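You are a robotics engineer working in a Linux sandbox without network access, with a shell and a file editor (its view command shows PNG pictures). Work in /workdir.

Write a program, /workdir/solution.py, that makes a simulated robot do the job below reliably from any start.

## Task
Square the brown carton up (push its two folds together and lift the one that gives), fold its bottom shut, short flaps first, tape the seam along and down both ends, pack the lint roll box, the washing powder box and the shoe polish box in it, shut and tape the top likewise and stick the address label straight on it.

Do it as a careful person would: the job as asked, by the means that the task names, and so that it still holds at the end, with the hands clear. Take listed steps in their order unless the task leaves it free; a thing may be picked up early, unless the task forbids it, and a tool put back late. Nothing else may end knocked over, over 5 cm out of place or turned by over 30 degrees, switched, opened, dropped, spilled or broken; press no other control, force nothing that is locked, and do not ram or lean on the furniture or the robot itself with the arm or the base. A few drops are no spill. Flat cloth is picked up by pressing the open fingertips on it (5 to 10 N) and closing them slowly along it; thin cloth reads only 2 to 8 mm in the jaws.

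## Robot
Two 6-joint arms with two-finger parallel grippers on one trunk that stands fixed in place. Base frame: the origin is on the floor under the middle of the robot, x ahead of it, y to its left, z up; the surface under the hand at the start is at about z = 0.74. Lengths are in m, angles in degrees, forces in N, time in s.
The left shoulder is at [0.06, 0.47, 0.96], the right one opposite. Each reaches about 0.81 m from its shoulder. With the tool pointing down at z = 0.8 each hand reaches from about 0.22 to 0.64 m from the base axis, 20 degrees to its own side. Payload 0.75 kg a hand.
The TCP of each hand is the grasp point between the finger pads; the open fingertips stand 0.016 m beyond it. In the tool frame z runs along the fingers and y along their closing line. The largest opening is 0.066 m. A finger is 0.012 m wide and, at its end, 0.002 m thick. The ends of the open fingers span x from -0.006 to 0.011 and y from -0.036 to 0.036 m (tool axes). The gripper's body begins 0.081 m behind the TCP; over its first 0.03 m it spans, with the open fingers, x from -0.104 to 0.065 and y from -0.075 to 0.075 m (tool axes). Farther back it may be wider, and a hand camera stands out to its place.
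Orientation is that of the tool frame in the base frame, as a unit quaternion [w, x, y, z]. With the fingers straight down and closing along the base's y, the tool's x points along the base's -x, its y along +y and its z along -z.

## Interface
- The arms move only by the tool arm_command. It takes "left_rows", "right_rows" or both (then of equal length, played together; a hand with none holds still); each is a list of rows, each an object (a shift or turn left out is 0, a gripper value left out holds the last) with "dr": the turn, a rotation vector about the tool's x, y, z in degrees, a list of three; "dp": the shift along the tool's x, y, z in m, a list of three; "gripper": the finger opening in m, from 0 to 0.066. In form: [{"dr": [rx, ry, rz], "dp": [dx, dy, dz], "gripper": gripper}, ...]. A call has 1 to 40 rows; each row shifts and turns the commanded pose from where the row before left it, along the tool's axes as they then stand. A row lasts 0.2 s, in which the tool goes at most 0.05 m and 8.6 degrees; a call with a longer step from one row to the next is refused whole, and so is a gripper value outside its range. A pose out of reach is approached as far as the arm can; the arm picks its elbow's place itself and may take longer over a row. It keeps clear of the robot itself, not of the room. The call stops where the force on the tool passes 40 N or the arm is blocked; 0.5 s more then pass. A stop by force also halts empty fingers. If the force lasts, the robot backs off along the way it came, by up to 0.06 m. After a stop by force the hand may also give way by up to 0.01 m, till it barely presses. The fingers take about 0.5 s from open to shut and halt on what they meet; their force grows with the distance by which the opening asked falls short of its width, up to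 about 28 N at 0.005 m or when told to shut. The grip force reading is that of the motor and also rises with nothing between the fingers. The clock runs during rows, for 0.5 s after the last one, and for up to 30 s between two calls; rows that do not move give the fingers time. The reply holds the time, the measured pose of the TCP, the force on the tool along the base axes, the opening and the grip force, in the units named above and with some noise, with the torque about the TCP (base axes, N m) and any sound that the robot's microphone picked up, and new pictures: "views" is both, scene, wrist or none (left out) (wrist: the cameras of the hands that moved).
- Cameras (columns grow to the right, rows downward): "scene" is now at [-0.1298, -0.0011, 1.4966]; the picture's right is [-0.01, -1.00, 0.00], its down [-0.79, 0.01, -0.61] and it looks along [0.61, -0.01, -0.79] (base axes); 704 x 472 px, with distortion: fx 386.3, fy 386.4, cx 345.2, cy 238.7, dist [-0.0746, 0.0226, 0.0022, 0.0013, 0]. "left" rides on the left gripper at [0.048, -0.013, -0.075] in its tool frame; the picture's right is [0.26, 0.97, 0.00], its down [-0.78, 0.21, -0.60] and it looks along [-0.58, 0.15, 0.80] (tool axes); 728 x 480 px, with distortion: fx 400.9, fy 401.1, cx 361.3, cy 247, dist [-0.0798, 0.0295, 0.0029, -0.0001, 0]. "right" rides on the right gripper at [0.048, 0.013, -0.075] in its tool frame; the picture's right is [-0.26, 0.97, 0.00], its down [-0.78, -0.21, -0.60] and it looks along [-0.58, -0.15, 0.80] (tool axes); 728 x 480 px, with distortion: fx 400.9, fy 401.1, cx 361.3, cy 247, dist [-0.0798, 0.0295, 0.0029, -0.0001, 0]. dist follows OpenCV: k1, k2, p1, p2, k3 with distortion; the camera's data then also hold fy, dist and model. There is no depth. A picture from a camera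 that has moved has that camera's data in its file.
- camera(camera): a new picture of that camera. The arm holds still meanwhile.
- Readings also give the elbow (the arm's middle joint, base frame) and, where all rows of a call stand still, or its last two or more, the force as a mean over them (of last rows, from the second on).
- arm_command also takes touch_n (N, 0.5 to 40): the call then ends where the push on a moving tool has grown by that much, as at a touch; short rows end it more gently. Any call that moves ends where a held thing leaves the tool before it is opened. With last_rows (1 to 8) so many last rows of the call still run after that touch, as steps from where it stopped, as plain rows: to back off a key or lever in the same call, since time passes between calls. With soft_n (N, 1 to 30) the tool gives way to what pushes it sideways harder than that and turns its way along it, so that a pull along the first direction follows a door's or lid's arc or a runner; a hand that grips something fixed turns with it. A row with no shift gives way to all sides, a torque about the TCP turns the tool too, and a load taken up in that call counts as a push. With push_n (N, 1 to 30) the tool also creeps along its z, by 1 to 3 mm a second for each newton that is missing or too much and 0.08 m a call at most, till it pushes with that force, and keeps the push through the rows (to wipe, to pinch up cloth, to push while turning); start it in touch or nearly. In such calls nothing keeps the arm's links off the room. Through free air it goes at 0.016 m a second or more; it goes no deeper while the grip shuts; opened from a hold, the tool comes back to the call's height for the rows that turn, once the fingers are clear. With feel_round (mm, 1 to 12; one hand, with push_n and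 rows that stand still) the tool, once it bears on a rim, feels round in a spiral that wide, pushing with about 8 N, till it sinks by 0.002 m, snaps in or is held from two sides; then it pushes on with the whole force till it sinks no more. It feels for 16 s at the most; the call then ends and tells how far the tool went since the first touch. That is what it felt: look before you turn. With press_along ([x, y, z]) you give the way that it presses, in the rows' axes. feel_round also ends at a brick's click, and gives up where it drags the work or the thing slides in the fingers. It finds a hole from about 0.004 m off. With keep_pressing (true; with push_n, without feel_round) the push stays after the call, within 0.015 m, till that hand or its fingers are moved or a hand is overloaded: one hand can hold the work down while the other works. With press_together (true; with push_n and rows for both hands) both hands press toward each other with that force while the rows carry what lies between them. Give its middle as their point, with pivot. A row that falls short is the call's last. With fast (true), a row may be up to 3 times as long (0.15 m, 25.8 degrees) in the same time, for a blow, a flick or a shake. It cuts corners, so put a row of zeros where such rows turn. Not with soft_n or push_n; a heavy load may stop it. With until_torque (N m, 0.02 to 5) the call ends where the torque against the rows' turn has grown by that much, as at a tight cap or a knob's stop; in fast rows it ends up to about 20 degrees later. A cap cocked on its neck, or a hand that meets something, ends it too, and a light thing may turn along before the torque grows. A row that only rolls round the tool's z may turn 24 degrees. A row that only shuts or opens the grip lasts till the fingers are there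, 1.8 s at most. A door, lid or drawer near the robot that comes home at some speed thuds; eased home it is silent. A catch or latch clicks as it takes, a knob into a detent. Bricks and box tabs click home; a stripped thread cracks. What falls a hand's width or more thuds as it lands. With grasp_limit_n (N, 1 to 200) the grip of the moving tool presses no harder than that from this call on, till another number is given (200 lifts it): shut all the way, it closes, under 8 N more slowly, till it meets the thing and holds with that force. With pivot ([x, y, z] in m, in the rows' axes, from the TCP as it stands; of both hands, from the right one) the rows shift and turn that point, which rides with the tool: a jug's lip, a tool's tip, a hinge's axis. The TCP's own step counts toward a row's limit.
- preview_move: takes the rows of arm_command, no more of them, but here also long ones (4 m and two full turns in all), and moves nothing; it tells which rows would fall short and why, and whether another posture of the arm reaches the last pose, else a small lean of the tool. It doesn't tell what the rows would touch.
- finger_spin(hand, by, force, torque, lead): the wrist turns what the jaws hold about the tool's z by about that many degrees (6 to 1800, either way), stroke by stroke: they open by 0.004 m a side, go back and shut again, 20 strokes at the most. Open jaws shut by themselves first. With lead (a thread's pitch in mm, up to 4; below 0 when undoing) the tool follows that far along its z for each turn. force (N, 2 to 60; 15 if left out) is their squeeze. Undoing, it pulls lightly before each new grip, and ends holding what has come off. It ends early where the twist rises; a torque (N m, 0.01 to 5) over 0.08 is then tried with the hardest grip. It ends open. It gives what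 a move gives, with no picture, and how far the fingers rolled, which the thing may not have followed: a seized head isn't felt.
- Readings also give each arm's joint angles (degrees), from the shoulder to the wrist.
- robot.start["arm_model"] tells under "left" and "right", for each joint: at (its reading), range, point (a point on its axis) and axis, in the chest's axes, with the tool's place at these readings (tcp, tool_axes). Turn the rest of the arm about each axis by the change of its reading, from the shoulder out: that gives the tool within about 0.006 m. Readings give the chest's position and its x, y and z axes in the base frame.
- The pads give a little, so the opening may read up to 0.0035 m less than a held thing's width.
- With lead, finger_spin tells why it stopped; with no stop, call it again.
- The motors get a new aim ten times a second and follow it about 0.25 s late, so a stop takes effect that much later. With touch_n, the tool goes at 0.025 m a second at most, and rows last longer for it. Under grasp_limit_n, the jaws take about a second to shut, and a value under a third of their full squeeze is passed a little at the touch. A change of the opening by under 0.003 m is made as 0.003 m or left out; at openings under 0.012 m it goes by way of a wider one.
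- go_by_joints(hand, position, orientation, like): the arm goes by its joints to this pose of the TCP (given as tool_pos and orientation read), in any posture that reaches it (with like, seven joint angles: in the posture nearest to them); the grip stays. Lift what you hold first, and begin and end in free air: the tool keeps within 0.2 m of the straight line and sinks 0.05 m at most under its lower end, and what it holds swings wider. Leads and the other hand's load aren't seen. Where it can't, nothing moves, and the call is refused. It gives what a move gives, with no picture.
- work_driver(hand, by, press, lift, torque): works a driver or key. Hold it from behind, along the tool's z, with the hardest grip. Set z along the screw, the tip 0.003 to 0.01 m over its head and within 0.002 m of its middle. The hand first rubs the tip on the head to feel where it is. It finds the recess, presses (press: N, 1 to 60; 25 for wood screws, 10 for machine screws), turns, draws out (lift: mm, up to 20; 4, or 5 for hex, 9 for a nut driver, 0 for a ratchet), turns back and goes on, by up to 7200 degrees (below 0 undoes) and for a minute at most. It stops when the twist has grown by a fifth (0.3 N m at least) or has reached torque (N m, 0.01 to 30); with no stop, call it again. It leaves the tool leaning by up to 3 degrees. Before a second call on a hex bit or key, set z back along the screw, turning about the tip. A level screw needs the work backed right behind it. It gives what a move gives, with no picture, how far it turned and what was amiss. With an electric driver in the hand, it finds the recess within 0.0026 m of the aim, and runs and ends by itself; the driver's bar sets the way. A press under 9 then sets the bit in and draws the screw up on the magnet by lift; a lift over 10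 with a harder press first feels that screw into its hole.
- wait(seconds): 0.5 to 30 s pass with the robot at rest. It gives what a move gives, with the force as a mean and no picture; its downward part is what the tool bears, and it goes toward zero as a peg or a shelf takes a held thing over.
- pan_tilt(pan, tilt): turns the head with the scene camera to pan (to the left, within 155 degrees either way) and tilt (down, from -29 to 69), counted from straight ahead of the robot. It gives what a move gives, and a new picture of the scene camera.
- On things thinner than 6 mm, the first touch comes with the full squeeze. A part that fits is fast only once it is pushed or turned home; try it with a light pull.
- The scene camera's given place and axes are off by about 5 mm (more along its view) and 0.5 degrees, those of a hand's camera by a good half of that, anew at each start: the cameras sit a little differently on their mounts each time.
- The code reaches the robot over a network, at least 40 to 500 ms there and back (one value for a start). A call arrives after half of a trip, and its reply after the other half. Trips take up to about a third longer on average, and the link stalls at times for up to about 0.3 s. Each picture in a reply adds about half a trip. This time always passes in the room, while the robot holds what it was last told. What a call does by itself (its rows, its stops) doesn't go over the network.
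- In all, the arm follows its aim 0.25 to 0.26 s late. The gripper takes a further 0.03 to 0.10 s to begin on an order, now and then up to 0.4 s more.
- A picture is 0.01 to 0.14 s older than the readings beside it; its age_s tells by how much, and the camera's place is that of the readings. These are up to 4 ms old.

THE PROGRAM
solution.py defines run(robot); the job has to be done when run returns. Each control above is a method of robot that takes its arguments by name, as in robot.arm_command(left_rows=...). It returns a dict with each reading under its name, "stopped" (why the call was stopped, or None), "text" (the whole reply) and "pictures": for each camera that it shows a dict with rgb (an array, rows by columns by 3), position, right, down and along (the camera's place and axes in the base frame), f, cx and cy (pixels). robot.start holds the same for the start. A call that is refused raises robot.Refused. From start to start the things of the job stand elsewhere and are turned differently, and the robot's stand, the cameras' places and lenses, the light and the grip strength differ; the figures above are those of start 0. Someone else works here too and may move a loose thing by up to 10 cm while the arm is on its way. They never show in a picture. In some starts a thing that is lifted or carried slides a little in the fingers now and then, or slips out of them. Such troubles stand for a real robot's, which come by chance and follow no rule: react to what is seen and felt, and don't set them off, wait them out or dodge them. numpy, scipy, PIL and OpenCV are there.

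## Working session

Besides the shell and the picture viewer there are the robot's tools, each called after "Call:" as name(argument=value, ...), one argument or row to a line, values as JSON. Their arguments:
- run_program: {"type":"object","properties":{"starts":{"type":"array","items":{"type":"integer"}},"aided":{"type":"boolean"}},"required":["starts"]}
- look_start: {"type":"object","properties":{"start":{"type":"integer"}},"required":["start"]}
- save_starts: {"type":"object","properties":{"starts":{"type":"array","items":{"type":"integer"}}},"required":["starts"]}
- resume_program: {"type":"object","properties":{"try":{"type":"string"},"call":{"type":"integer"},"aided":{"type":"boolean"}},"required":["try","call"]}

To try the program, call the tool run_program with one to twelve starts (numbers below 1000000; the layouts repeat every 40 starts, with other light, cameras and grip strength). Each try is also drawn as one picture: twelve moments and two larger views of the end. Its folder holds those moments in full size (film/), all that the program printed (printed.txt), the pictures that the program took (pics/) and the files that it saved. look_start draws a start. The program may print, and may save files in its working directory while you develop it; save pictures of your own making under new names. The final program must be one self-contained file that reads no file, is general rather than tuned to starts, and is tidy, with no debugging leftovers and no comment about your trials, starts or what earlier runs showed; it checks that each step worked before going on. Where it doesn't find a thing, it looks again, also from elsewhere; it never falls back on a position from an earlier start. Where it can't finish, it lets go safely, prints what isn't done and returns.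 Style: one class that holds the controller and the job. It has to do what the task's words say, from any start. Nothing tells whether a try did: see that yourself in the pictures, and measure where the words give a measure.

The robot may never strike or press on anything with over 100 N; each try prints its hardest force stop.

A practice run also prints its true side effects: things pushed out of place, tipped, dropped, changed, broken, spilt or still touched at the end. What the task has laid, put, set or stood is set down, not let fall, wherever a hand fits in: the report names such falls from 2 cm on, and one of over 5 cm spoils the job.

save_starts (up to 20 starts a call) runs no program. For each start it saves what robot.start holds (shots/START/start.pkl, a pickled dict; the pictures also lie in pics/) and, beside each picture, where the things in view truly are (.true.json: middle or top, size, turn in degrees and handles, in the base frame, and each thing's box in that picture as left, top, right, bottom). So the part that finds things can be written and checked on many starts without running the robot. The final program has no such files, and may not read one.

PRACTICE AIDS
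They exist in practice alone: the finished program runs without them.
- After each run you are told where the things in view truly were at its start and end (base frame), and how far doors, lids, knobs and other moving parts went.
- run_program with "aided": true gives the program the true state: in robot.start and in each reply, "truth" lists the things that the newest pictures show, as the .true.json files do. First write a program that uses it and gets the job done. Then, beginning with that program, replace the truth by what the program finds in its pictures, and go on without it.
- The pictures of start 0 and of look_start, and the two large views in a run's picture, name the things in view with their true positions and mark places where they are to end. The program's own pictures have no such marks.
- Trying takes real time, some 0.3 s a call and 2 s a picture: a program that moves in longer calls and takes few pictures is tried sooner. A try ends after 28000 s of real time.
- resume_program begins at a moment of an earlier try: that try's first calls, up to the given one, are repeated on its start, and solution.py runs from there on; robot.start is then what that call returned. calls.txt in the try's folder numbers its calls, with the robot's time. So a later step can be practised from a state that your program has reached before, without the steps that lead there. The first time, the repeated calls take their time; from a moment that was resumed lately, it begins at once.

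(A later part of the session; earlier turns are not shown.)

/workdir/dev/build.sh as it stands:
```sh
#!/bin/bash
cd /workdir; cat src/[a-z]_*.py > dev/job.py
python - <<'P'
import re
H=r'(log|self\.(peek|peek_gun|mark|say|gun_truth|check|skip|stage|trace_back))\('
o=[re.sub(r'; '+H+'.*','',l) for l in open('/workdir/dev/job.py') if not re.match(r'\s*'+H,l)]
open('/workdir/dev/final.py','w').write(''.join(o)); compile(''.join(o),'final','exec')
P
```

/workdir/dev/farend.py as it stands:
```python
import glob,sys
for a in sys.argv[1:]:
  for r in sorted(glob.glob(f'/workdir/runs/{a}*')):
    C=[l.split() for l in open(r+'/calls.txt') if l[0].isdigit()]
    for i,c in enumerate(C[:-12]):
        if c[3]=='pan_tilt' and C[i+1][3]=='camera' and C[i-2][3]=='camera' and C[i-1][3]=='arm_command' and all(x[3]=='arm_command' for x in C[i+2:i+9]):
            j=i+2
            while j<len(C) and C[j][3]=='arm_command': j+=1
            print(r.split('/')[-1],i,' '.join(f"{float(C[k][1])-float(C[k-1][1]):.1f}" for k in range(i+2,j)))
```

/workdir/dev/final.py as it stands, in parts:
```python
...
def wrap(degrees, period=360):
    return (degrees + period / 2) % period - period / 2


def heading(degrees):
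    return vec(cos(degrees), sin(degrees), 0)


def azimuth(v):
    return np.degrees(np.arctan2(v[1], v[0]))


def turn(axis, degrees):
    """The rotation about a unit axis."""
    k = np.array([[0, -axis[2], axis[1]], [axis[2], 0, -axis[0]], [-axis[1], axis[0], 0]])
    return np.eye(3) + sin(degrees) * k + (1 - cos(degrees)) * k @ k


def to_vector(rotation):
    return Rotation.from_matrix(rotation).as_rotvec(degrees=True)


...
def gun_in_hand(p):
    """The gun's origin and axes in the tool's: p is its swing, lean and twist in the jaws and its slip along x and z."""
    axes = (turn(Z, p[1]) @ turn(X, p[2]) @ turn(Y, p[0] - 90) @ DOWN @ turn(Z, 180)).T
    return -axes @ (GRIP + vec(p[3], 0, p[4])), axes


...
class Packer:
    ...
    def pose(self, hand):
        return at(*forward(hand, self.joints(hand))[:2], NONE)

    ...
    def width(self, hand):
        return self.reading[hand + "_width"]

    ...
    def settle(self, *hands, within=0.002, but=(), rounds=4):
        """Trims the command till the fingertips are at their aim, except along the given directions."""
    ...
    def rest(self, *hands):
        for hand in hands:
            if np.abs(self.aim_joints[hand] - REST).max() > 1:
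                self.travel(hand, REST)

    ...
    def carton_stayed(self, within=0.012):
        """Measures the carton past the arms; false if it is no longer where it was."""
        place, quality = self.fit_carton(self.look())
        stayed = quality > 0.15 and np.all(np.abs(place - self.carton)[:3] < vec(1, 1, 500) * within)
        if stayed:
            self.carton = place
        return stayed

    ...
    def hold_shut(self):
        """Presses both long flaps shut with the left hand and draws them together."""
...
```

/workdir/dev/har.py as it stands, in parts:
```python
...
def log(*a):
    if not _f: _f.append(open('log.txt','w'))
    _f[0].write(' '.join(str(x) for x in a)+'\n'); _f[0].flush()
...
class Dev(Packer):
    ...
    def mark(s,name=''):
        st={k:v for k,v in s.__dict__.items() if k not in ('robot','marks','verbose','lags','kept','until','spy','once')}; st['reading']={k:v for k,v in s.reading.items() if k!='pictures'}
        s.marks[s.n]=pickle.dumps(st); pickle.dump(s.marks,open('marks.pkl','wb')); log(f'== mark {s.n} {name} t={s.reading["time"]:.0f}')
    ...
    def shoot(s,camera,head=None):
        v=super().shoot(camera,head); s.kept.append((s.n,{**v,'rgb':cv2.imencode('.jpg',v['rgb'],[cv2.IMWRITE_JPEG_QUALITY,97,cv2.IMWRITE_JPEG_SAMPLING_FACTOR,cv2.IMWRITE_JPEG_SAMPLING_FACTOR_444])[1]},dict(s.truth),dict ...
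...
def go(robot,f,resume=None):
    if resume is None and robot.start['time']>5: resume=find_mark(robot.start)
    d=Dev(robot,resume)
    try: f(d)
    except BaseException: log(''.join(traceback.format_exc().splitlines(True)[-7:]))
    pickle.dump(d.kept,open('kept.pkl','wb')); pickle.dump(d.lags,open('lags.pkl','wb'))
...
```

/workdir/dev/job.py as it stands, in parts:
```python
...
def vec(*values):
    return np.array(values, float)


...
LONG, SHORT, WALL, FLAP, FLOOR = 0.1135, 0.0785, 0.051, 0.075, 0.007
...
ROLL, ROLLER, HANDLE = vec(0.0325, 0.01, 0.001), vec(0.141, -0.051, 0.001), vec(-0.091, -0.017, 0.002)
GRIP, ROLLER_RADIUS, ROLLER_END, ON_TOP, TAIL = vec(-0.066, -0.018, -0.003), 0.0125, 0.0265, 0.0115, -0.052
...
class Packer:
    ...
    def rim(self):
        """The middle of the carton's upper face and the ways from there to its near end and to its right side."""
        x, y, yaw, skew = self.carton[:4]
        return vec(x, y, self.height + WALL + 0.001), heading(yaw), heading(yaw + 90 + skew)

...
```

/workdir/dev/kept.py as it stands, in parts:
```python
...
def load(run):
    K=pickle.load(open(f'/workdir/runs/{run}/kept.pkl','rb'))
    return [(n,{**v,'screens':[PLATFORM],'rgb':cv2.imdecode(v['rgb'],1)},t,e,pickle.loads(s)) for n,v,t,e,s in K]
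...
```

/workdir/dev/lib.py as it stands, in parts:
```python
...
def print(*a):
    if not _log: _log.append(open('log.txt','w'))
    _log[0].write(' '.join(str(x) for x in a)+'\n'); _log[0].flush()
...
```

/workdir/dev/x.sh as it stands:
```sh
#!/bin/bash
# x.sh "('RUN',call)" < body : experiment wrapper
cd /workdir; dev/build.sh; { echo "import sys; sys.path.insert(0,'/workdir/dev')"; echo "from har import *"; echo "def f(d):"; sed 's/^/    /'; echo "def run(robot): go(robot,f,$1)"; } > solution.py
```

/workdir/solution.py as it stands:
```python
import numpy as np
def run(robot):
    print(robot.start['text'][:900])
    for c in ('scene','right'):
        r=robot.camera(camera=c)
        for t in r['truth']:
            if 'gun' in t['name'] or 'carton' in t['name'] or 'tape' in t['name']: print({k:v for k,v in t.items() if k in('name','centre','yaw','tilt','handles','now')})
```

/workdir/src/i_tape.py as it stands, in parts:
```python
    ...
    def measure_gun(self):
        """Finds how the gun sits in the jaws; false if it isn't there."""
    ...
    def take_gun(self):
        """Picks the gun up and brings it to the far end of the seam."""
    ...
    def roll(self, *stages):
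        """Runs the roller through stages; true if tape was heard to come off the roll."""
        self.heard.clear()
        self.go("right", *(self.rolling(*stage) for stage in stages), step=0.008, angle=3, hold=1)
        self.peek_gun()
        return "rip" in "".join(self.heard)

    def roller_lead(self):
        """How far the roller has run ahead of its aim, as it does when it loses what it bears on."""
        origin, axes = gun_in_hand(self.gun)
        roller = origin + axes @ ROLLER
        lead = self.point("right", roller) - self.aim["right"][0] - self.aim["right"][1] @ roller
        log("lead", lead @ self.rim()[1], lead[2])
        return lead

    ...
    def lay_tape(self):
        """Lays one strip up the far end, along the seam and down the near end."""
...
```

```bash
cd /workdir && python dev/farend.py 16 17 180 181 182 183 184 185 186 2>&1 | awk 'NF>14' | head -40; grep -l "doesn't take" runs/*/log.txt
```

```text
161_start52 270 4.1 1.3 1.4 2.4 2.5 1.5 1.3 2.7 2.4 2.5 2.1 4.3 1.7
162_start50 806 4.0 1.2 1.3 2.4 2.5 1.4 1.8 2.6 2.5 2.4 1.8 4.7 1.6
170_start43 292 3.7 1.1 1.0 2.2 2.2 1.2 0.9 1.0 1.0 3.0 2.2 2.2 1.5 1.5 4.0
170_start55 304 4.0 2.3 2.3 1.3 1.1 1.1 1.1 3.2 2.2 2.4 1.7 1.5 4.1
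170_start68 318 3.8 1.1 1.2 1.2 1.1 2.4 2.3 1.4 1.1 1.2 1.3 3.8 2.3 2.3 1.8 4.4 1.5
170_start68 821 3.8 1.1 2.4 2.3 1.4 2.5 2.2 3.0 2.4 3.9 2.8 1.7 3.4 4.6
172_start55 304 4.0 2.3 2.3 1.3 1.1 1.1 1.1 3.1 2.3 2.4 1.7 1.5 4.1
173_start55 304 4.0 2.3 2.3 1.3 1.1 1.1 1.1 3.2 2.2 2.4 1.7 1.5 4.1
174_start58 300 4.0 1.3 2.5 2.5 1.5 1.3 1.3 1.5 3.7 2.5 2.5 1.9 1.7 4.3
177_start66 784 4.1 1.5 2.7 2.6 1.6 3.0 1.5 2.8 2.7 2.0 1.7 1.9 4.4
177_start69 814 4.0 1.2 2.4 2.3 1.5 1.1 2.8 1.2 2.5 2.4 1.8 4.6 1.5
177_start70 328 3.9 1.0 1.1 2.2 2.3 1.2 2.5 1.1 2.4 2.3 1.6 4.4 1.4
177_start70 771 3.9 1.0 2.3 2.2 1.3 1.0 2.7 1.1 2.4 2.3 1.7 1.6 5.5
184_start73 330 3.8 1.0 1.0 0.9 2.2 2.2 2.7 2.2 1.2 1.0 1.0 1.1 3.2 1.0
186_start73 330 3.7 1.0 1.0 1.0 2.2 2.2 2.6 2.3 1.1 1.0 1.0 1.2 3.2 1.0
runs/134_start44/log.txt
runs/180_start71/log.txt
runs/181_start71/log.txt
```

```bash
cd /workdir && for r in 181_start71 182_start71 183_start71; do echo "--- $r"; sed -n '4,30p' runs/$r/solution.py; grep -v "^== mark" runs/$r/log.txt | head -40 | cut -c1-230; done; echo; grep -B8 "doesn't take" runs/180_start71/log.txt runs/134_start44/log.txt | cut -c1-250
```

```text
--- 181_start71
    d.spy=0; d.mark=log
    base=d.rolling
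    def variant(name,f):
        def rolling(s,z,lean,push=0.,press=0.):
            w=base(s,z,lean,push,press)
            return shifted(w,f(s)*d.rim()[2]) [:2]+(w[2],)
        d.rolling=rolling
        log('=====',name)
        s=d.tape_far_end()
        sink=d.roll_on_top(0,(s,18),(-0.035,15))
        d.lift_off("left", 0.04)
        path = d.steadying()
        d.approach("left", path, 0)
        d.go("left", *path[1:], step=0.008)
        d.spy=1
        sink=d.roll_on_top(sink,(-0.02,10),(0,4),(0.02,-4),(0.04,-13),(0.065,-26))
        d.spy=0
        d.tape_near_end(sink); d.lift_off('left')
        d.rolling=base
        d.rest('left'); d.shoot('scene',(0,52)); d.carton_stayed(0.03)
        d.hold_shut()
        d.go("right", d.rolling(-0.16, 0.035, 15), hold=2); d.measure_gun()
    variant('plus',lambda s:np.interp(s,(-0.06,0.04),(0,0.015)))
    variant('const',lambda s:np.interp(s,(-0.03,0.06),(0.016,0.006)))
def run(robot): go(robot,f,('177_start71',283))
===== plus
#286 r [ 0.562 -0.218  1.058] e[ 0  2 -1] F[-4 -5 -6] w0.024 q[ 13  30  55  39  81 -30] heard: rip
lead -0.0019663405078825195 0.0007238423714371611
#287 r [ 0.561 -0.214  1.105] e[ 3 -3 -5] F[-5 -3 -6] w0.024 q[ 14  32  41  38  89 -23] heard: rip
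lead 0.008704571565531328 0.007177999644182642
#288 r [ 0.555 -0.202  1.116] e[  9 -15  -2] F[-10  -2  -9] w0.022 q[ 15  34  35  37  92 -19] heard: rip
lead 0.022991483754728845 0.0057779765107966174
#289 r [ 0.536 -0.192  1.111] e[-1 -1  9] F[11  3  6] w0.022 q[ 19  26  49  32  84 -23] heard: rip
lead -0.002127033001172246 -0.00951630947738133
lead -0.002127033001172246 -0.00951630947738133
lead -0.00047851762906539626 -0.005575766372701602
#291 r [ 0.484 -0.159  1.113] e[-1  3  3] F[7 2 7] w0.022 q[ 26  15  64  27  75 -20] heard: rip, rip
lead -0.002567455322725466 -0.003049188637335165
#298 r [ 0.458 -0.138  1.118] e[-1  1  4] F[7 3 7] w0.022 q[ 32  12  68  20  71 -15] heard: rip
#299 T gun sw 33.7 play 3.0 grip [-0.011  0.003 -0.008] roller s,t,z [-0.008  0.011  0.01 ] lean 15 C [ 0.381 -0.083] -40.0 90 w0.0224 N23 F-3.2,7.1 e [-1  1  4]
lead -0.0006477174202883274 -0.003458432115083565
#301 T gun sw 33.8 play 3.3 grip [-0.01   0.002 -0.009] roller s,t,z [0.011 0.016 0.011] lean 9 C [ 0.381 -0.083] -40.0 90 w0.0224 N23 F-1.5,8.9 e [-2  2  1]
lead -0.002337448128637542 -0.0011440827944626808
#303 T gun sw 34.1 play 3.7 grip [-0.01   0.001 -0.009] roller s,t,z [0.033 0.02  0.011] lean 1 C [ 0.381 -0.083] -40.0 90 w0.0224 N23 F-0.8,8.2 e [-1  2  1]
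lead -0.001465987839922898 -0.00044549531205892445
#305 T gun sw 35.4 play 0.4 grip [-0.01   0.    -0.009] roller s,t,z [0.041 0.027 0.01 ] lean -12 C [ 0.382 -0.083] -40.0 90 w0.0217 N23 F-1.7,3.3 e [-2  0  1]
lead -0.002972588343418051 -0.0009369086051110864
#307 T gun sw 35.2 play -0.3 grip [-0.009  0.    -0.009] roller s,t,z [0.062 0.028 0.011] lean -26 C [ 0.382 -0.082] -40.0 90 w0.0218 N23 F-4.1,-0.3 e [-2 -1  3]
lead -0.004210282596058648 -0.00228422864099892
#308 r [0.197 0.042 1.096] e[-2  0  2] F[0 0 0] w0.022 q[ 95  27  60 -56  88  28] heard: snap
lead -0.0023022230424704906 -0.0013435908821925469
lead -0.0026658217509436697 -0.0013164661940187616
lead 0.007285042802690378 -0.011344996180922828
stayed [  0.383  -0.087 140.472  -4.004  90.     90.     90.     90.   ] 0.33745661958527706
#321 T KB=90 KT=-2 carton:[0.333, -0.141, 0.866] y-40 t90 fB=90 lB=90 lw=88 rB=97
stayed [  0.384  -0.087 140.335  -4.03   90.     90.     90.     90.   ] 0.33256658589872945
#325 T KB=90 KT=-2 carton:[0.333, -0.141, 0.866] y-40 t90 fB=90 lB=90 lw=88 rB=97
press [ 0.154  2.432 -5.626]
gun [36.879 -0.42  -0.855 -0.02  -0.008] 0.4729832184549885
#333 T gun sw 36.7 play 0.8 grip [-0.013  0.003 -0.008] roller s,t,z [-0.157  0.017  0.037] lean 17 C [ 0.384 -0.078] -40.0 90 w0.0218 N22 F4.7,-8.1 e [-1 -1  3]
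===== const
lead 0.004161286225267203 -0.0018289557789567257
lead 0.002003449582122036 -0.0013861102078304433
lead 0.008949171607769908 0.00031414870256990524
    variant('const',lambda s:np.interp(s,(-0.03,0.06),(0.016,0.006)))
--- 182_start71
    d.spy=0
    d.work()
def run(robot): go(robot,f,None)
err gun -0,-2,-0 labe -2,-5,-0 flat -5,-3,-1 lint -0,-5,-1 wash -2,-4,2 shoe -3,-3,4
refine flat [  0.34   -0.112 116.021] [ 0.     0.    -0.351] 0.22016837226492708
slid flat [  0.34   -0.112 116.372] [  0.36   -0.075 102.   ]
#106 T carton:[0.349, 0.002, 0.742] y-78 t0 lw=2
refine flat [  0.361  -0.074 101.865] [ 0.    0.   -0.24] 0.2421371370802624
lifts {'left': np.float64(-0.0071156849628492), 'right': np.float64(-0.007756388387092028)}
gives 0.011388685209138605
found tube [  0.352   0.    102.019  18.955] 0.25447572184844885
#130 T carton:[0.35, 0.003, 0.742] y-78 t0 lw=2
tube [  0.349   0.005 102.144  20.197] 0.23771450192492524
#136 T carton:[0.35, 0.003, 0.742] y-78 t0 lw=22
found tube [  0.361  -0.077 102.068  95.103] 0.2998826241193733
#148 T carton:[0.366, -0.073, 0.742] y-78 t0 lw=22
tube [  0.363  -0.076 102.027  95.269] 0.21210158222798753
#154 T carton:[0.366, -0.073, 0.742] y-78 t0 lw=77
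pinch 0.0101
carton [  0.334  -0.116  96.955 -19.617   0.      0.      0.      0.   ] 0.23173406205553582
#162 T KB=-5 carton:[0.259, -0.095, 0.866] y-84 t90 lw=69
stayed [  0.335  -0.119  96.665 -21.655   0.      0.      0.      0.   ] 0.25459038856206895
#168 T KB=-5 carton:[0.259, -0.095, 0.866] y-84 t90 lw=69
pinch 0.0025
pinch 0.0032
stayed [  0.384  -0.082 138.945   3.713   0.      0.      0.      0.   ] 0.2109717375538861
#180 T KB=-5 carton:[0.337, -0.14, 0.867] y-42 t90 lw=95
stayed [  0.384  -0.085 139.867   2.51   27.      0.      0.      0.   ] 0.21287077722066042
#185 T KB=-5 carton:[0.337, -0.143, 0.867] y-41 t90 fT=2 lB=26 lw=94
press [ 0.653 -0.559 -3.727]
stayed [  0.384  -0.087 140.111   2.224 100.      0.      0.      0.   ] 0.22287180443890028
#195 T KB=-5 carton:[0.337, -0.145, 0.866] y-40 t90 fT=2 lB=96 lw=92
stayed [  0.381  -0.085 140.425  -1.27  100.     42.      0.      0.   ] 0.25762943466825
#205 T KB=-5 carton:[0.331, -0.139, 0.866] y-40 t90 lB=97 lw=89 rB=40
press [-4.431  9.228  9.062]
stayed [  0.383  -0.088 140.974  -1.1   100.     98.      0.      0.   ] 0.23119467481472364
#219 T KB=-5 carton:[0.334, -0.144, 0.866] y-40 t90 lB=98 lw=89 rB=96
stayed [  0.383  -0.089 140.464  -1.425 100.     98.     42.      0.   ] 0.22170558293599318
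#224 T KB=-5 carton:[0.333, -0.144, 0.866] y-40 t90 fB=44 lB=98 lw=89 rB=96
press [-1.494 -0.403 -6.496]
stayed [  0.383  -0.089 141.165  -2.925 100.     98.     90.      0.   ] 0.26092373334651797
#234 T KB=-5 carton:[0.333, -0.144, 0.866] y-40 t90 fB=90 lB=90 lw=89 rB=96
stayed [  0.383  -0.089 140.625  -2.946 100.     98.     90.     42.   ] 0.2614603587888642
--- 183_start71
    d.spy=0; d.follow_carton
    d.lift_off("left", 0.04)
    d.restore_gun(); log(d.taped()); d.done=5; d.work()
def run(robot): go(robot,f,('182_start71',310))
fallen ((array([ 0.409, -0.203, 38.894]), 180), np.float64(0.3842172802885653)) ((array([ 0.408, -0.203, 39.316]), 180), np.float64(0.3187474769314832)) ((array([ 0.395, -0.19 , 43.176]), 90), np.float64(0.2637592220845376))
#317 T KB=90 carton:[0.276, -0.046, 0.866] y-52 t90 fB=90 gun:[0.316, -0.034, 1.08] y-41 t90 lB=90 lw=89 rB=96
pinch 0.0224
fallen ((array([ 0.486, -0.322,  1.966]), 0), np.float64(0.443031309286302)) ((array([ 0.486, -0.322,  2.075]), 0), np.float64(0.43810539705943924)) ((array([ 0.485, -0.319, 14.027]), -90), np.float64(0.19436502791431423))
#339 T KB=90 carton:[0.276, -0.046, 0.866] y-52 t90 fB=90 gun:[0.316, -0.034, 1.08] y-41 t90 lB=90 lw=89 rB=96
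carton [  0.337  -0.003 128.681  -3.113  90.     90.     90.     90.   ] 0.35060967177349395
#343 T KB=90 carton:[0.276, -0.046, 0.866] y-52 t90 fB=90 lB=90 lw=89 rB=96
tape [1. 1. 0. 1.]
0
refine washing powder box [ 0.577 -0.004 55.567] [-0.007 -0.007 -2.371] 0.5230634041091962
carried washing powder box [ 0.59  -0.04  62.337]
refine washing powder box [ 0.591 -0.045 60.633] [ 0.001 -0.005 -1.704] 0.44658148502295497
refine washing powder box [ 0.588 -0.04  61.036] [-0.002  0.005  0.403] 0.5006492948949404
carried washing powder box [ 0.5   -0.18  58.372]
refine washing powder box [ 0.498 -0.179 56.98 ] [-0.002  0.001 -1.392] 0.48938838405782326
stayed [  0.337  -0.003 128.681  -3.113  90.     90.     90.     90.   ] 0.34330160099485413
#395 T KB=90 carton:[0.276, -0.046, 0.866] y-52 t90 fB=90 lB=90 lw=89 rB=96
stayed [ 0.337  0.027 90.774 -1.24  90.    90.    90.    90.   ] 0.40532527412366903
#408 T KB=90 carton:[0.261, 0.031, 0.866] y-89 t90 fB=90 lB=90 lw=89 rB=96
carton [ 0.335  0.029 88.68   0.174  0.     0.     0.     0.   ] 0.30970553359141495
#420 T KB=90 carton:[0.412, 0.035, 0.792] y-91 t90 fB=90 lB=90 lw=89 rB=96
stayed [ 0.335  0.03  89.001  0.279  0.     0.     0.     0.   ] 0.3013129843817901
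#427 T KB=90 carton:[0.412, 0.035, 0.792] y-91 t90 fB=90 lB=90 lw=89 rB=92
pinch 0.0025
pinch 0.0032
carton [ 0.337 -0.001 89.615  0.984  0.     0.     0.     0.   ] 0.3005231006988626
#441 T KB=90 carton:[0.414, 0.003, 0.792] y-90 t90 fB=90 lB=90 lw=89 rB=92
stayed [ 0.338 -0.002 89.142  1.01   0.     0.     0.     0.   ] 0.3068919573218336
#448 T KB=90 carton:[0.414, 0.003, 0.792] y-90 t90 fB=90 lB=90 lw=89 rB=92
pinch 0.0025
carton [  0.335  -0.001  89.852   0.88    0.      0.      0.    -46.   ] 0.29542748467877544
#460 T KB=90 carton:[0.413, 0.004, 0.792] y-90 t90 fB=90 lB=90 lw=89 rB=92
refine lint roll box None False 0.08801999735609027
refine lint roll box None False 0.11031551789436946
refine lint roll box [  0.419   0.318 155.64 ] [-0.     0.004  0.885] 0.5216824095740228
stayed [  0.336  -0.     89.459   1.031   0.      0.      0.    -46.   ] 0.2966088439505878
#480 T KB=90 carton:[0.413, 0.004, 0.792] y-90 t90 fB=90 fT=-40 lB=90 lw=89 rB=92
above [ 0.     0.    -0.001]
carton [  0.336  -0.     89.559   1.051   0.      0.      0.    -46.   ] 0.27888352182244763
#491 T KB=90 carton:[0.413, 0.004, 0.792] y-90 t90 fB=90 fT=-40 lB=90 lw=89 rB=92

runs/180_start71/log.txt-#306 r [0.162 0.092 1.032] e[-2  0  2] F[-4  4 -3] w0.024 q[101  47  47 -73  95  24] heard: rip
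runs/180_start71/log.txt-#309 r [ 0.537 -0.251  1.16 ] e[-1  2  3] F[-6 -2 -8] w0.022 q[ 13  10  68  31  68 -36] heard: snap
runs/180_start71/log.txt-gun [36.689  2.833 -0.398 -0.017 -0.009] 0.4319280453614157
runs/180_start71/log.txt-#316 T gun sw 35.9 play 0.6 grip [-0.014  0.003 -0.008] roller s,t,z [-0.156  0.012  0.037] lean 17 C [ 0.382 -0.083] -40.0 90 w0.0218 N23 F5.1,-8.1 e [-1  0  2]
runs/180_start71/log.txt-===== cant
runs/180_start71/log.txt-lead 0.029097698977060243 0.007238900225336492
runs/180_start71/log.txt-lead 0.03383343149066577 0.00664121542086149
runs/180_start71/log.txt-lead 0.0423935117595945 0.012386782087631248
runs/180_start71/log.txt:failed the tape doesn't take on the far end
runs/180_start71/log.txt-         ~~~~~~~~~~^^
runs/180_start71/log.txt-  File "/workdir/dev/job.py", line 1924, in lay_tape
runs/180_start71/log.txt-    sink = self.roll_on_top(0, (self.tape_far_end(), 18), (-0.035, 15)); self.mark("half")
runs/180_start71/log.txt-                                ~~~~~~~~~~~~~~~~~^^
runs/180_start71/log.txt-  File "/workdir/dev/job.py", line 1884, in tape_far_end
runs/180_start71/log.txt:    raise Failed("the tape doesn't take on the far end")
runs/180_start71/log.txt:job.Failed: the tape doesn't take on the far end
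--
runs/134_start44/log.txt-lead 0.005665806065228358 0.006676950483089639
runs/134_start44/log.txt-#473 T gun sw 51.1 play -11.4 grip [-0.014  0.    -0.007] roller s,t,z [-0.13   0.01  -0.009] lean 15 C [ 0.38 -0.15] -39.0 90 w0.0255 e [ 4 -8 -3]
runs/134_start44/log.txt-#475 T gun sw 48.9 play -13.0 grip [-0.018 -0.    -0.009] roller s,t,z [-0.13   0.    -0.054] lean 14 C [ 0.381 -0.15 ] -40.0 90 w0.0262 e [ 3 -8 -7]
runs/134_start44/log.txt-lead 0.005391605396245173 0.005729639726740565
runs/134_start44/log.txt-#477 T gun sw 49.6 play -14.1 grip [-0.018 -0.    -0.009] roller s,t,z [-0.129  0.002 -0.017] lean 13 C [ 0.381 -0.15 ] -40.0 90 w0.027 e [  4 -10  -3]
runs/134_start44/log.txt-#479 T gun sw 50.2 play -15.1 grip [-0.023 -0.001 -0.011] roller s,t,z [-0.131  0.002 -0.062] lean 13 C [ 0.377 -0.15 ] -41.0 90 w0.0272 e [  3 -10  -6]
runs/134_start44/log.txt-lead 0.010142618497583739 0.0069100584697904255
runs/134_start44/log.txt-#481 T gun sw 50.9 play -15.0 grip [-0.023 -0.001 -0.012] roller s,t,z [-0.129  0.006 -0.024] lean 12 C [ 0.377 -0.15 ] -41.0 90 w0.0275 e [  3 -10  -3]
runs/134_start44/log.txt:Stopped: the tape doesn't take on the far end. Not done: tape the bottom, turn it over, pack the boxes, fold the top, tape the top, stick the label on
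```

```bash
cd /workdir && for n in 161 162 163 169 170 171 173 174 176 177 178 183 184 185 186 187 188 193 194 195 196; do echo -n "$n: $(ls -d runs/${n}_* | wc -l) "; for r in runs/${n}_*; do echo -n "$(date -r $r/calls.txt +%H:%M)/$(tail -1 $r/calls.txt | awk '{printf "%d",$2}') "; done; echo; done; python - <<'E'
import json,glob
f=glob.glob('/workdir/shots/*/pics/*scene.true.json')[0]
for t in json.load(open(f)) if isinstance(json.load(open(f)),list) else json.load(open(f))['things']:
    if 'gun' in t['name']: print(t)
E
sed -n 10,24p src/c_things.py
```

```text
161: 1 00:00/674 
162: 4 00:00/522 00:00/1950 00:00/1814 00:00/1831 
163: 1 00:00/362 
169: 1 00:00/1904 
170: 6 00:00/1732 00:00/788 00:00/1686 00:00/2063 00:00/1677 00:00/1750 
171: 1 00:00/226 
173: 1 00:00/1158 
174: 6 00:00/1959 00:00/1981 00:00/1948 00:00/1732 00:00/1598 00:00/1181 
176: 1 00:00/665 
177: 6 00:00/1705 00:00/1861 00:00/2127 00:00/1892 00:00/1749 00:00/986 
178: 1 00:00/666 
183: 1 00:00/1714 
184: 5 00:00/1768 00:00/1815 00:00/1621 00:00/1888 00:00/1686 
185: 1 00:00/1590 
186: 1 00:00/1941 
187: 6 00:00/617 00:00/1902 00:00/1853 00:00/1936 00:00/2412 00:00/1763 
188: 1 00:00/536 
193: 1 00:00/527 
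194: 6 00:00/1765 00:00/2256 00:00/2045 00:00/2092 00:00/1918 00:00/1715 
195: 6 00:00/1937 00:00/1408 00:00/1961 00:00/1681 00:00/1731 00:00/1665 
196: 1 00:00/1366 
{'name': 'red tape gun', 'centre': [0.4, -0.445, 0.769], 'size': [0.307, 0.125, 0.058], 'yaw': 20.0, 'tilt': 0, 'foot_top_z': [0.74, 0.798], 'handles': [[0.317, -0.493, 0.769]], 'box': [457, 214, 545, 313]}
DRAGGING = (85, 0), (85, 90), (85, -90), (80, 0), (48, 90), (48, -90), (53, 90), (53, -90), (40, 90), (40, -90)
# Close to the shoulder, an upright finger digs in as it drags; one that points back doesn't.
TRAILING = (130, 90), (127, -90)
# Places along the open carton, and the tilts with which a hand gets there past the short flaps.
TILTS = (-0.085, -0.02, 0.02, 0.085), (-27, 0, 0, 27)
FLAT, FOLD_SHIFT = vec(0.372, 0.25), 0.073
LABEL, FEEDER_TOP = vec(0.114, 0.076), TABLE + 0.075
ROLL, ROLLER, HANDLE = vec(0.0325, 0.01, 0.001), vec(0.141, -0.051, 0.001), vec(-0.091, -0.017, 0.002)
GRIP, ROLLER_RADIUS, ROLLER_END, ON_TOP, TAIL = vec(-0.066, -0.018, -0.003), 0.0125, 0.0265, 0.0115, -0.052
NOSE, SLIP, DANGLING = 0.15, (-0.012, -0.004), vec(0.47, -0.37, 1.12)
LIES = {0: (0, 0.029), 180: (0, 0.029), 90: (7, 0.046), -90: (21, 0.051)}
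SEAM = ((-0.16, 0.035, 15), (-0.16, TAIL, 18), (-0.126, 0.015, 18), (0, ON_TOP, 4),
        (0.11, ON_TOP, -45), (0.145, -0.006, -50), (0.145, -0.018, -63))
GUN_SPHERES = np.r_[[(*(ROLL + 0.03 * heading(a)), 0.027) for a in range(0, 360, 45)],
                    rod(ROLLER - 0.018 * Z, ROLLER + 0.018 * Z, 0.014, 3), rod((-0.15, -0.017, 0), (0.11, -0.03, 0), 0.016, 8)]
```

```bash
cd /workdir && cat >> dev/har.py <<'E'
def roller_truth(d,tag=''):
    from scipy.optimize import least_squares as LS
    d.shoot('scene'); g=d.truth['red tape gun']; c=d.truth['brown carton']; p,R,_=d.pose('right'); A0=R@gun_in_hand(d.gun)[1]
    ctr,h=np.array(g['centre']),np.array(g['handles'][0])
    def res(v):
        A=Rotation.from_rotvec(v).as_matrix()@A0
        return np.r_[(A@vec(-.0944,-.017,0)-(h-ctr))/.0005,wrap(azimuth(A[:,0])-g['yaw'],180)/.4,(np.degrees(np.arccos(A[2,2]))-g['tilt'])/.4]
    s=LS(res,np.zeros(3)); A=Rotation.from_rotvec(s.x).as_matrix()@A0; rol=ctr+A@ROLLER
    a=heading(c['yaw']+180); a=a*np.sign(a@heading(d.carton[2])); r=np.cross(Z,a); m=np.array(c['centre']); m=m-r*.076*np.sign((m-d.rim()[0])@r); m[2]=d.rim()[0][2]
    z=A[:,2]*np.sign(A[:,2]@r); lw=d.truth['left wall']['now']; yaw=wrap(azimuth(z)-azimuth(r),360)
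    log(f"#{d.n} {tag} roller",vec((rol-m)@a,(rol-m)@r,(rol-m)[2]),f"yaw {yaw:.1f} skew {lw-90:.1f} (est {d.carton[3]:.1f},{wrap(d.carton[2]-c['yaw'],180):.1f}) up {np.degrees(z[2]):.0f} lean {np.degrees(np.arcsin(A[:,0]@a)):.0f} inhand",to_vector(R.T@A@gun_in_hand(d.gun)[1].T).round(),'grip',((A.T@(p-ctr)-GRIP)*1000).round(),f"w{d.width('right')} F{np.dot(d.reading['right_force'],a):.1f} cost {s.cost:.0f}")
E
dev/x.sh "('189_start200',233)" <<'E'
d.spy=0
base=d.rolling
def turned(extra):
    def rolling(s,z,lean,push=0.,press=0.):
        w=base(s,z,lean,push,press); m,a,_=d.rim(); c=m+s*a+z*Z; T=turn(Z,extra)
        return (c+T@(w[0]-c),T@w[1],w[2])
    d.rolling=rolling
def test(extra,push,lean=18):
    turned(extra); wall=-LONG-ROLLER_RADIUS
    d.roll((-0.145,TAIL,lean)); d.settle('right',rounds=2)
    d.roll((wall-0.005,TAIL,lean),(wall,TAIL,lean,push)); roller_truth(d,f'extra {extra} push {push}')
    wall+=np.clip(d.roller_lead()@d.rim()[1],-0.008,0.008)
    ok=d.roll((wall,TAIL,lean,push),(wall,-0.02,lean,push)); roller_truth(d,f'   RIP {ok}')
    if not ok: d.roll((-0.145,-0.02,lean))
    d.rolling=base
    return ok
def finish():
    wall=-LONG-ROLLER_RADIUS
    d.roll((wall,-0.009,18,3.6),(wall,0.018,18,3.2)); d.roll((-0.094,0.028,18),(-0.088,ON_TOP,18,0.5,1),(-0.088,ON_TOP,18,0.5,8))
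    d.tape_far_end=lambda: -0.088
    d.lay_tape(); del d.tape_far_end
    d.rest('left'); d.shoot('scene',(0,52)); d.carton_stayed(0.03); d.hold_shut()
    d.go("right", d.rolling(-0.16, 0.035, 15), hold=2); d.measure_gun()
d.take_gun(); d.mark('ready'); d.mark=log; roller_truth(d,'free')
for series in ([(e,4.8) for e in (16,12,9,6,3,0)],[(-e,4.8) for e in (16,12,9,6,3,0)],[(0,p) for p in (0.5,1.2,2,3,4,5)]):
    log('=====')
    any(test(*t) for t in series); finish()
E
```

```text
(no output)
```

Call:
resume_program(
  try="189_start200",
  call=233,
  aided=true,
)

```text
start 200: the program ran to its end; ended at 915 s after 266 calls; force stops 0; side effects: post gun is still touched; picture: runs/197_start200/film.png
truly, at the start (base frame, m): brown carton middle [0.405, 0.005, 0.742], turned -90.0 degrees; lint roll box middle [0.595, 0.079, 0.763], turned 138.0 degrees; brown carton inside top [0.36, 0.005, 0.818], turned -90.0 degrees; washing powder box middle [0.629, -0.098, 0.76], turned 10.0 degrees; shoe polish box middle [0.6, -0.205, 0.758], turned -177.0 degrees; address label middle [0.55, 0.22, 0.815], turned -90.0 degrees; brown carton back wall middle [0.405, -0.145, 0.751], turned to 178.0 degrees (shut 90.0, open 0.0); brown carton back bottom flap middle [0.316, -0.145, 0.751], turned to 0.0 degrees (shut 90.0, open 0.0); brown carton back top flap middle [0.494, -0.145, 0.751], turned to 0.0 degrees (shut 90.0, open 0.0); brown carton left wall middle [0.405, 0.04, 0.748], turned to 2.0 degrees (shut 90.0, open 0.0); brown carton left bottom flap middle [0.32, 0.04, 0.748], turned to 0.0 degrees (shut 90.0, open 0.0); label feeder middle [0.576, 0.22, 0.777], turned -90.0 degrees; brown carton left top flap middle [0.49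, 0.04, 0.748], turned to 0.0 degrees (shut 90.0, open 0.0); red tape gun middle [0.444, -0.403, 0.769], turned 5.0 degrees; brown carton front bottom flap middle [0.316, 0.005, 0.742], turned to 0.0 degrees (shut 90.0, open 0.0); brown carton front top flap middle [0.494, 0.005, 0.742], turned to 0.0 degrees (shut 90.0, open 0.0)
truly, at the end (base frame, m): brown carton middle [0.468, 0.463, 0.853], turned -53.0 degrees; lint roll box middle [0.595, 0.079, 0.763], turned 138.0 degrees; washing powder box middle [0.629, -0.098, 0.76], turned 10.0 degrees; shoe polish box middle [0.6, -0.205, 0.758], turned -177.0 degrees; address label middle [0.55, 0.22, 0.815], turned -90.0 degrees; red tape gun middle [0.518, -0.34, 1.06], turned 108.0 degrees; label feeder middle [0.576, 0.22, 0.777], turned -90.0 degrees; leaflet middle [0.809, -0.07, 0.873], turned -90.0 degrees
truly, parts that move: brown carton back wall turns from 90 (shut) to 0 (open) degrees: 178 at the start, 87.6 to 178 on the way, 88.1 at the end; brown carton back bottom flap turns from 90 (shut) to 0 (open) degrees: 0 at the start, -1 to 90.3 on the way, 9.6 at the end; brown carton back top flap turns from 90 (shut) to 0 (open) degrees: 0 at the start, -0.6 to 6.9 on the way, 1.3 at the end; brown carton left wall turns from 90 (shut) to 0 (open) degrees: 2 at the start, 2 to 92.4 on the way, 91.9 at the end; brown carton left bottom flap turns from 90 (shut) to 0 (open) degrees: 0 at the start, 0 to 113.8 on the way, 85.3 at the end; brown carton left top flap turns from 90 (shut) to 0 (open) degrees: 0 at the start, 0 to 2.1 on the way, 1.2 at the end; brown carton front bottom flap turns from 90 (shut) to 0 (open) degrees: 0 at the start, 0 to 90.5 on the way, 50.2 at the end; brown carton front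 top flap turns from 90 (shut) to 0 (open) degrees: 0 at the start, 0 to 7.2 on the way, 0.7 at the end
```

```bash
cd /workdir; grep -vE "^lead|^steer|heard: (rip|snap)|stayed| T KB" runs/197*/log.txt | cut -c1-220
```

```text
least swing 31
refine gun [ 0.446 -0.403  4.693] [-0.003 -0.001  0.279] 0.4384378699322951
pinch 0.0232
== mark 251 raised t=506
gun [34.894 -1.384  0.29  -0.01  -0.005] 0.3059879949563569
#257 T gun sw 35.0 play 0.4 grip [-0.008 -0.007 -0.007] roller s,t,z [-0.168  0.006  0.037] lean 15 C [ 0.395 -0.149] -42.0 90 w0.0217 N20 F5.9,-8.3 e [ 0 -1 -1]
== mark 257 ready t=518
#258 free roller [-0.168  0.006  0.037] yaw -2.2 skew -1.7 (est -1.0,-0.5) up -8 lean 15 inhand [-1.  0.  1.] grip [-8. -7. -7.] w0.0217 F5.9 cost 1
=====
#262 extra 16 push 4.8 roller [-0.132  0.03  -0.045] yaw 23.2 skew -1.7 (est -1.0,-0.5) up 6 lean 16 inhand [ 2.  9. -6.] grip [-8. -5. -7.] w0.0238 F4.1 cost 2
#264    RIP False roller [-0.134  0.04  -0.016] yaw 26.9 skew -1.7 (est -1.0,-0.5) up 8 lean 13 inhand [ 2. 12. -9.] grip [-8. -5. -8.] w0.0244 F4.7 cost 2
#269 extra 12 push 4.8 roller [-0.133  0.019 -0.049] yaw 20.7 skew -1.7 (est -1.0,-0.5) up 1 lean 17 inhand [ 1.  5. -9.] grip [-12.  -5.  -9.] w0.0241 F3.2 cost 2
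#271    RIP False roller [-0.134  0.033 -0.018] yaw 25.3 skew -1.7 (est -1.0,-0.5) up 4 lean 14 inhand [  1.   9. -13.] grip [-12.  -5.  -9.] w0.0249 F4.0 cost 2
#275 extra 9 push 4.8 roller [-0.133  0.023 -0.055] yaw 17.6 skew -1.7 (est -1.0,-0.5) up 2 lean 16 inhand [ 2.  6. -9.] grip [-19.  -6. -10.] w0.0238 F2.6 cost 2
#277    RIP False roller [-0.134  0.039 -0.024] yaw 22.8 skew -1.7 (est -1.0,-0.5) up 4 lean 15 inhand [ -0.   9. -12.] grip [-19.  -5. -10.] w0.0244 F3.8 cost 1
#281 extra 6 push 4.8 roller [-0.131  0.025 -0.056] yaw 16.5 skew -1.7 (est -1.0,-0.5) up 1 lean 18 inhand [ -0.   5. -10.] grip [-20.  -5. -11.] w0.0238 F2.2 cost 2
#283    RIP False roller [-0.133  0.037 -0.025] yaw 19.4 skew -1.7 (est -1.0,-0.5) up 3 lean 16 inhand [ -1.   8. -12.] grip [-20.  -6. -11.] w0.0241 F3.0 cost 2
#287 extra 3 push 4.8 roller [-0.131  0.026 -0.057] yaw 14.6 skew -1.7 (est -1.0,-0.5) up -0 lean 18 inhand [ -2.   5. -11.] grip [-21.  -5. -13.] w0.0235 F0.6 cost 2
#289    RIP False roller [-0.133  0.033 -0.027] yaw 15.5 skew -1.7 (est -1.0,-0.5) up 1 lean 17 inhand [ -1.   6. -12.] grip [-21.  -6. -12.] w0.0238 F2.5 cost 2
#294 extra 0 push 4.8 roller [-0.13   0.021 -0.059] yaw 8.5 skew -1.7 (est -1.0,-0.5) up -0 lean 18 inhand [-0.  4. -9.] grip [-22.  -5. -12.] w0.0235 F-0.4 cost 2
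#296    RIP False roller [-0.132  0.028 -0.028] yaw 11.7 skew -1.7 (est -1.0,-0.5) up 0 lean 17 inhand [ -1.   5. -11.] grip [-22.  -5. -13.] w0.0238 F2.0 cost 2
#301 T gun sw 37.0 play -2.8 grip [-0.022 -0.008 -0.011] roller s,t,z [-0.118  0.013  0.007] lean 15 C [ 0.393 -0.148] -42.0 90 w0.022 N22 F-0.7,3.9 e [-5 13 -7]
#303 T gun sw 38.1 play -7.8 grip [-0.022 -0.008 -0.012] roller s,t,z [-0.118  0.018  0.007] lean 3 C [ 0.393 -0.148] -42.0 90 w0.0241 N21 F-11.4,13.5 e [-13  27 -15]
half
#312 T gun sw 38.3 play -6.8 grip [-0.023 -0.008 -0.012] roller s,t,z [-0.13   0.019 -0.011] lean -6 C [ 0.34  -0.118] -41.0 90 w0.0232 N21 F-7.3,-1.7 e [-12  16  13]
#314 T gun sw 41.2 play -11.8 grip [-0.025 -0.009 -0.012] roller s,t,z [-0.112  0.027  0.006] lean -27 C [ 0.337 -0.116] -42.0 90 w0.027 N21 F-5.1,-1.8 e [-12  13   3]
#316 T gun sw 40.1 play -2.4 grip [-0.026 -0.008 -0.014] roller s,t,z [-0.037  0.02  -0.008] lean -27 C [ 0.323 -0.107] -54.0 90 w0.0209 N21 F-4.7,-4.5 e [2 0 6]
edge
press [18.753  8.655  7.542]
gun [33.722 -1.844  2.006 -0.023 -0.013] 0.31469305676059717
#348 T gun sw 32.6 play 4.0 grip [-0.027 -0.008 -0.017] roller s,t,z [-0.224 -0.035  0.013] lean 24 C [ 0.304 -0.104] -48.0 90 w0.0209 N21 F5.6,-6.4 e [ 2 -1 16]
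=====
#353 extra -16 push 4.8 roller [-0.166 -0.079 -0.03 ] yaw -13.5 skew -0.8 (est -1.0,5.5) up -4 lean 30 inhand [-4. -6.  2.] grip [-26.  -6. -17.] w0.0209 F0.9 cost 3
#355    RIP False roller [-0.159 -0.078 -0.004] yaw -11.5 skew -0.8 (est -1.0,5.5) up -5 lean 29 inhand [-4. -6. -1.] grip [-26.  -5. -17.] w0.0209 F0.2 cost 1
#359 extra -12 push 4.8 roller [-0.167 -0.077 -0.033] yaw -8.4 skew -0.8 (est -1.0,5.5) up -5 lean 29 inhand [-4. -6. -1.] grip [-26.  -5. -17.] w0.0209 F2.0 cost 1
#361    RIP False roller [-0.158 -0.078 -0.004] yaw -8.7 skew -0.8 (est -1.0,5.5) up -5 lean 30 inhand [-4. -6.  0.] grip [-26.  -6. -17.] w0.0209 F0.3 cost 1
#366 extra -9 push 4.8 roller [-0.166 -0.074 -0.034] yaw -5.9 skew -0.8 (est -1.0,5.5) up -4 lean 29 inhand [-3. -6.  0.] grip [-26.  -5. -17.] w0.0209 F3.8 cost 3
#368    RIP False roller [-0.157 -0.075 -0.002] yaw -5.4 skew -0.8 (est -1.0,5.5) up -5 lean 29 inhand [-3. -6.  0.] grip [-26.  -5. -18.] w0.0209 F2.5 cost 3
#373 extra -6 push 4.8 roller [-0.164 -0.075 -0.032] yaw -2.3 skew -0.8 (est -1.0,5.5) up -5 lean 30 inhand [-3. -6.  0.] grip [-26.  -6. -17.] w0.0209 F3.9 cost 2
#375    RIP False roller [-0.155 -0.075 -0.001] yaw -2.3 skew -0.8 (est -1.0,5.5) up -5 lean 30 inhand [-3. -6.  0.] grip [-25.  -6. -17.] w0.0209 F3.7 cost 2
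#379 extra -3 push 4.8 roller [-0.164 -0.073 -0.033] yaw 0.9 skew -0.8 (est -1.0,5.5) up -5 lean 30 inhand [-3. -6.  0.] grip [-25.  -6. -17.] w0.0209 F3.9 cost 4
#381    RIP False roller [-0.153 -0.072  0.001] yaw 2.5 skew -0.8 (est -1.0,5.5) up -6 lean 30 inhand [-4. -6. -1.] grip [-26.  -6. -17.] w0.0209 F5.4 cost 2
#385 extra 0 push 4.8 roller [-0.161 -0.071 -0.032] yaw 4.2 skew -0.8 (est -1.0,5.5) up -6 lean 30 inhand [-4. -6. -0.] grip [-26.  -6. -19.] w0.0209 F5.4 cost 1
#387    RIP False roller [-0.153 -0.072  0.   ] yaw 4.5 skew -0.8 (est -1.0,5.5) up -6 lean 30 inhand [-3. -6. -0.] grip [-26.  -6. -18.] w0.0209 F5.1 cost 2
#392 T gun sw 26.5 play -1.8 grip [-0.029 -0.008 -0.018] roller s,t,z [-0.189 -0.066 -0.026] lean 18 C [ 0.304 -0.104] -48.0 90 w0.0209 N20 F-5.0,-0.7 e [-3  0 20]
#394 T gun sw 26.0 play -2.2 grip [-0.029 -0.007 -0.018] roller s,t,z [-0.138 -0.061 -0.029] lean 14 C [ 0.304 -0.104] -48.0 90 w0.0209 N21 F-3.4,-0.2 e [-2  0 19]
half
REFUSED go_by_joints it found no way there; nothing moved
#402 T gun sw 25.4 play -4.0 grip [-0.031 -0.01  -0.02 ] roller s,t,z [-0.087 -0.086 -0.03 ] lean 5 C [ 0.35  -0.062] -93.0 148 w0.02 N20 F4.6,-1.5 e [-4  3 18]
#404 T gun sw 25.5 play -4.7 grip [-0.033 -0.01  -0.021] roller s,t,z [-0.083 -0.089 -0.021] lean -7 C [ 0.345 -0.063] -95.0 148 w0.0203 N20 F-7.5,-7.2 e [-17  16  18]
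#406 T gun sw 18.7 play -2.1 grip [-0.033 -0.009 -0.023] roller s,t,z [-0.019 -0.052 -0.016] lean -5 C [ 0.348 -0.062] -94.0 152 w0.0188 N16 F-7.4,-7.7 e [-6  4 14]
edge
REFUSED go_by_joints it found no way there; nothing moved
#420 T carton:[0.294, 0.355, 0.985] y10 t89 fB=51 lB=87 lw=90 rB=96
#424 T carton:[0.468, 0.463, 0.853] y-53 t92 fB=51 lB=87 lw=90 rB=96
press [ -2.882   9.281 -38.955]
gun [43.859 -1.048 -1.698 -0.041 -0.011] 0.10886173946942321
#431 T gun sw 34.0 play -2.3 grip [-0.045 -0.006 -0.04 ] roller s,t,z [-0.583  0.349 -0.004] lean 19 C [0.407 0.417] -53.0 92 w0.0128 N22 F3.6,-9.4 e [ 3 -7 21]
=====
#436 extra 0 push 0.5 roller [-0.566  0.345 -0.079] yaw 1.9 skew 0.2 (est -1.0,10.5) up 2 lean 19 inhand [ 5. -2.  7.] grip [-43. -11. -40.] w0.0128 F-6.7 cost 1
#438    RIP False roller [-0.561  0.343 -0.039] yaw 2.8 skew 0.2 (est -1.0,10.5) up 1 lean 19 inhand [ 4. -2.  6.] grip [-42. -11. -40.] w0.0128 F4.4 cost 1
#444 extra 0 push 1.2 roller [-0.561  0.342 -0.07 ] yaw 2.8 skew 0.2 (est -1.0,10.5) up 1 lean 19 inhand [ 5. -2.  6.] grip [-43. -10. -41.] w0.0128 F-6.3 cost 1
#446    RIP False roller [-0.551  0.343 -0.032] yaw 2.2 skew 0.2 (est -1.0,10.5) up 1 lean 20 inhand [ 5. -2.  7.] grip [-42. -11. -40.] w0.0128 F4.4 cost 1
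#450 extra 0 push 2 roller [-0.547  0.345 -0.065] yaw 3.0 skew 0.2 (est -1.0,10.5) up 2 lean 21 inhand [ 5. -2.  6.] grip [-42. -10. -40.] w0.0128 F-4.3 cost 3
#452    RIP False roller [-0.541  0.345 -0.028] yaw 3.0 skew 0.2 (est -1.0,10.5) up 1 lean 21 inhand [ 5. -2.  6.] grip [-42. -10. -40.] w0.0128 F4.8 cost 3
#456 extra 0 push 3 roller [-0.539  0.344 -0.058] yaw 2.1 skew 0.2 (est -1.0,10.5) up 2 lean 23 inhand [ 5. -2.  7.] grip [-42. -11. -40.] w0.0128 F2.7 cost 5
#458    RIP False roller [-0.529  0.347 -0.024] yaw 4.9 skew 0.2 (est -1.0,10.5) up 1 lean 23 inhand [ 4. -2.  5.] grip [-42.  -9. -40.] w0.0128 F4.6 cost 1
#462 extra 0 push 4 roller [-0.528  0.344 -0.052] yaw 2.7 skew 0.2 (est -1.0,10.5) up 2 lean 24 inhand [ 5. -2.  6.] grip [-42. -10. -40.] w0.0128 F4.2 cost 2
#464    RIP False roller [-0.517  0.345 -0.02 ] yaw 3.2 skew 0.2 (est -1.0,10.5) up 2 lean 25 inhand [ 4. -2.  6.] grip [-42. -10. -40.] w0.0128 F4.9 cost 3
#468 extra 0 push 5 roller [-0.519  0.345 -0.048] yaw 3.0 skew 0.2 (est -1.0,10.5) up 2 lean 26 inhand [ 5. -2.  6.] grip [-41. -10. -40.] w0.0128 F4.2 cost 3
#470    RIP False roller [-0.511  0.348 -0.017] yaw 4.8 skew 0.2 (est -1.0,10.5) up 1 lean 26 inhand [ 4. -2.  5.] grip [-41. -10. -40.] w0.0128 F4.1 cost 0
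#475 T gun sw 32.6 play -2.7 grip [-0.043 -0.007 -0.041] roller s,t,z [-0.546  0.36  -0.027] lean 16 C [0.407 0.417] -53.0 92 w0.0128 N21 F-2.6,-0.6 e [ 0  2 11]
#477 T gun sw 32.1 play -2.9 grip [-0.043 -0.006 -0.041] roller s,t,z [-0.495  0.368 -0.037] lean 13 C [0.407 0.417] -53.0 92 w0.0128 N21 F-3.4,-0.2 e [-1  2 14]
half
#484 T carton:[0.468, 0.463, 0.853] y-53 t92 fB=51 lB=87 lw=90 rB=96
#486 T gun sw 32.2 play -2.4 grip [-0.043 -0.007 -0.04 ] roller s,t,z [-0.46   0.377 -0.034] lean 3 C [0.407 0.417] -53.0 92 w0.0128 N21 F-0.4,-0.7 e [ 2  1 13]
#488 T gun sw 31.4 play 1.6 grip [-0.045 -0.006 -0.04 ] roller s,t,z [-0.401  0.39  -0.036] lean -8 C [0.407 0.417] -53.0 92 w0.0128 N22 F-0.9,-5.3 e [ 4  1 13]
#490 T gun sw 31.4 play 4.4 grip [-0.046 -0.004 -0.04 ] roller s,t,z [-0.364  0.392 -0.04 ] lean -17 C [0.407 0.417] -53.0 92 w0.0128 N21 F-4.4,-7.3 e [4 1 9]
edge
GUN DROPPED []
DROPPED
    reply = self.call("arm_command", **{hand + "_rows": rows[hand][first:first + 40] for hand in rows}, **options)
  File "/workdir/dev/har.py", line 25, in call
    try: r=super().call(control,**a)
           ~~~~~~~~~~~~^^^^^^^^^^^^^
  File "/workdir/dev/job.py", line 746, in call
    raise GunDropped("the tape gun has slipped from the hand")
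job.GunDropped: the tape gun has slipped from the hand
```

```bash
cd /workdir && cat > tmp/x_head.txt <<'E'
d.spy=0
base=d.rolling
def turned(extra):
    def rolling(s,z,lean,push=0.,press=0.):
        w=base(s,z,lean,push,press); m,a,_=d.rim(); c=m+s*a+z*Z; T=turn(Z,extra)
        return (c+T@(w[0]-c),T@w[1],w[2])
    d.rolling=rolling
def test(extra,push,lean=18):
    turned(extra); wall=-LONG-ROLLER_RADIUS
    d.roll((-0.145,TAIL,lean)); d.settle('right',rounds=2)
    d.roll((wall-0.005,TAIL,lean),(wall,TAIL,lean,push)); roller_truth(d,f'extra {extra} push {push}')
    log('      hand turned by',to_vector(d.pose('right')[1]@d.aim['right'][1].T).round(1))
    wall+=np.clip(d.roller_lead()@d.rim()[1],-0.008,0.008)
    ok=d.roll((wall,TAIL,lean,push),(wall,-0.02,lean,push)); roller_truth(d,f'   RIP {ok}')
    if not ok: d.roll((-0.145,-0.02,lean))
    d.rolling=base
    return ok
d.take_gun(); d.mark('ready'); d.mark=log; roller_truth(d,'free')
E
{ cat tmp/x_head.txt; echo "any(test(-e,4.8) for e in (22,17,13,9,5,0))"; } | dev/x.sh "('189_start200',233)"
```

```text
(no output)
```

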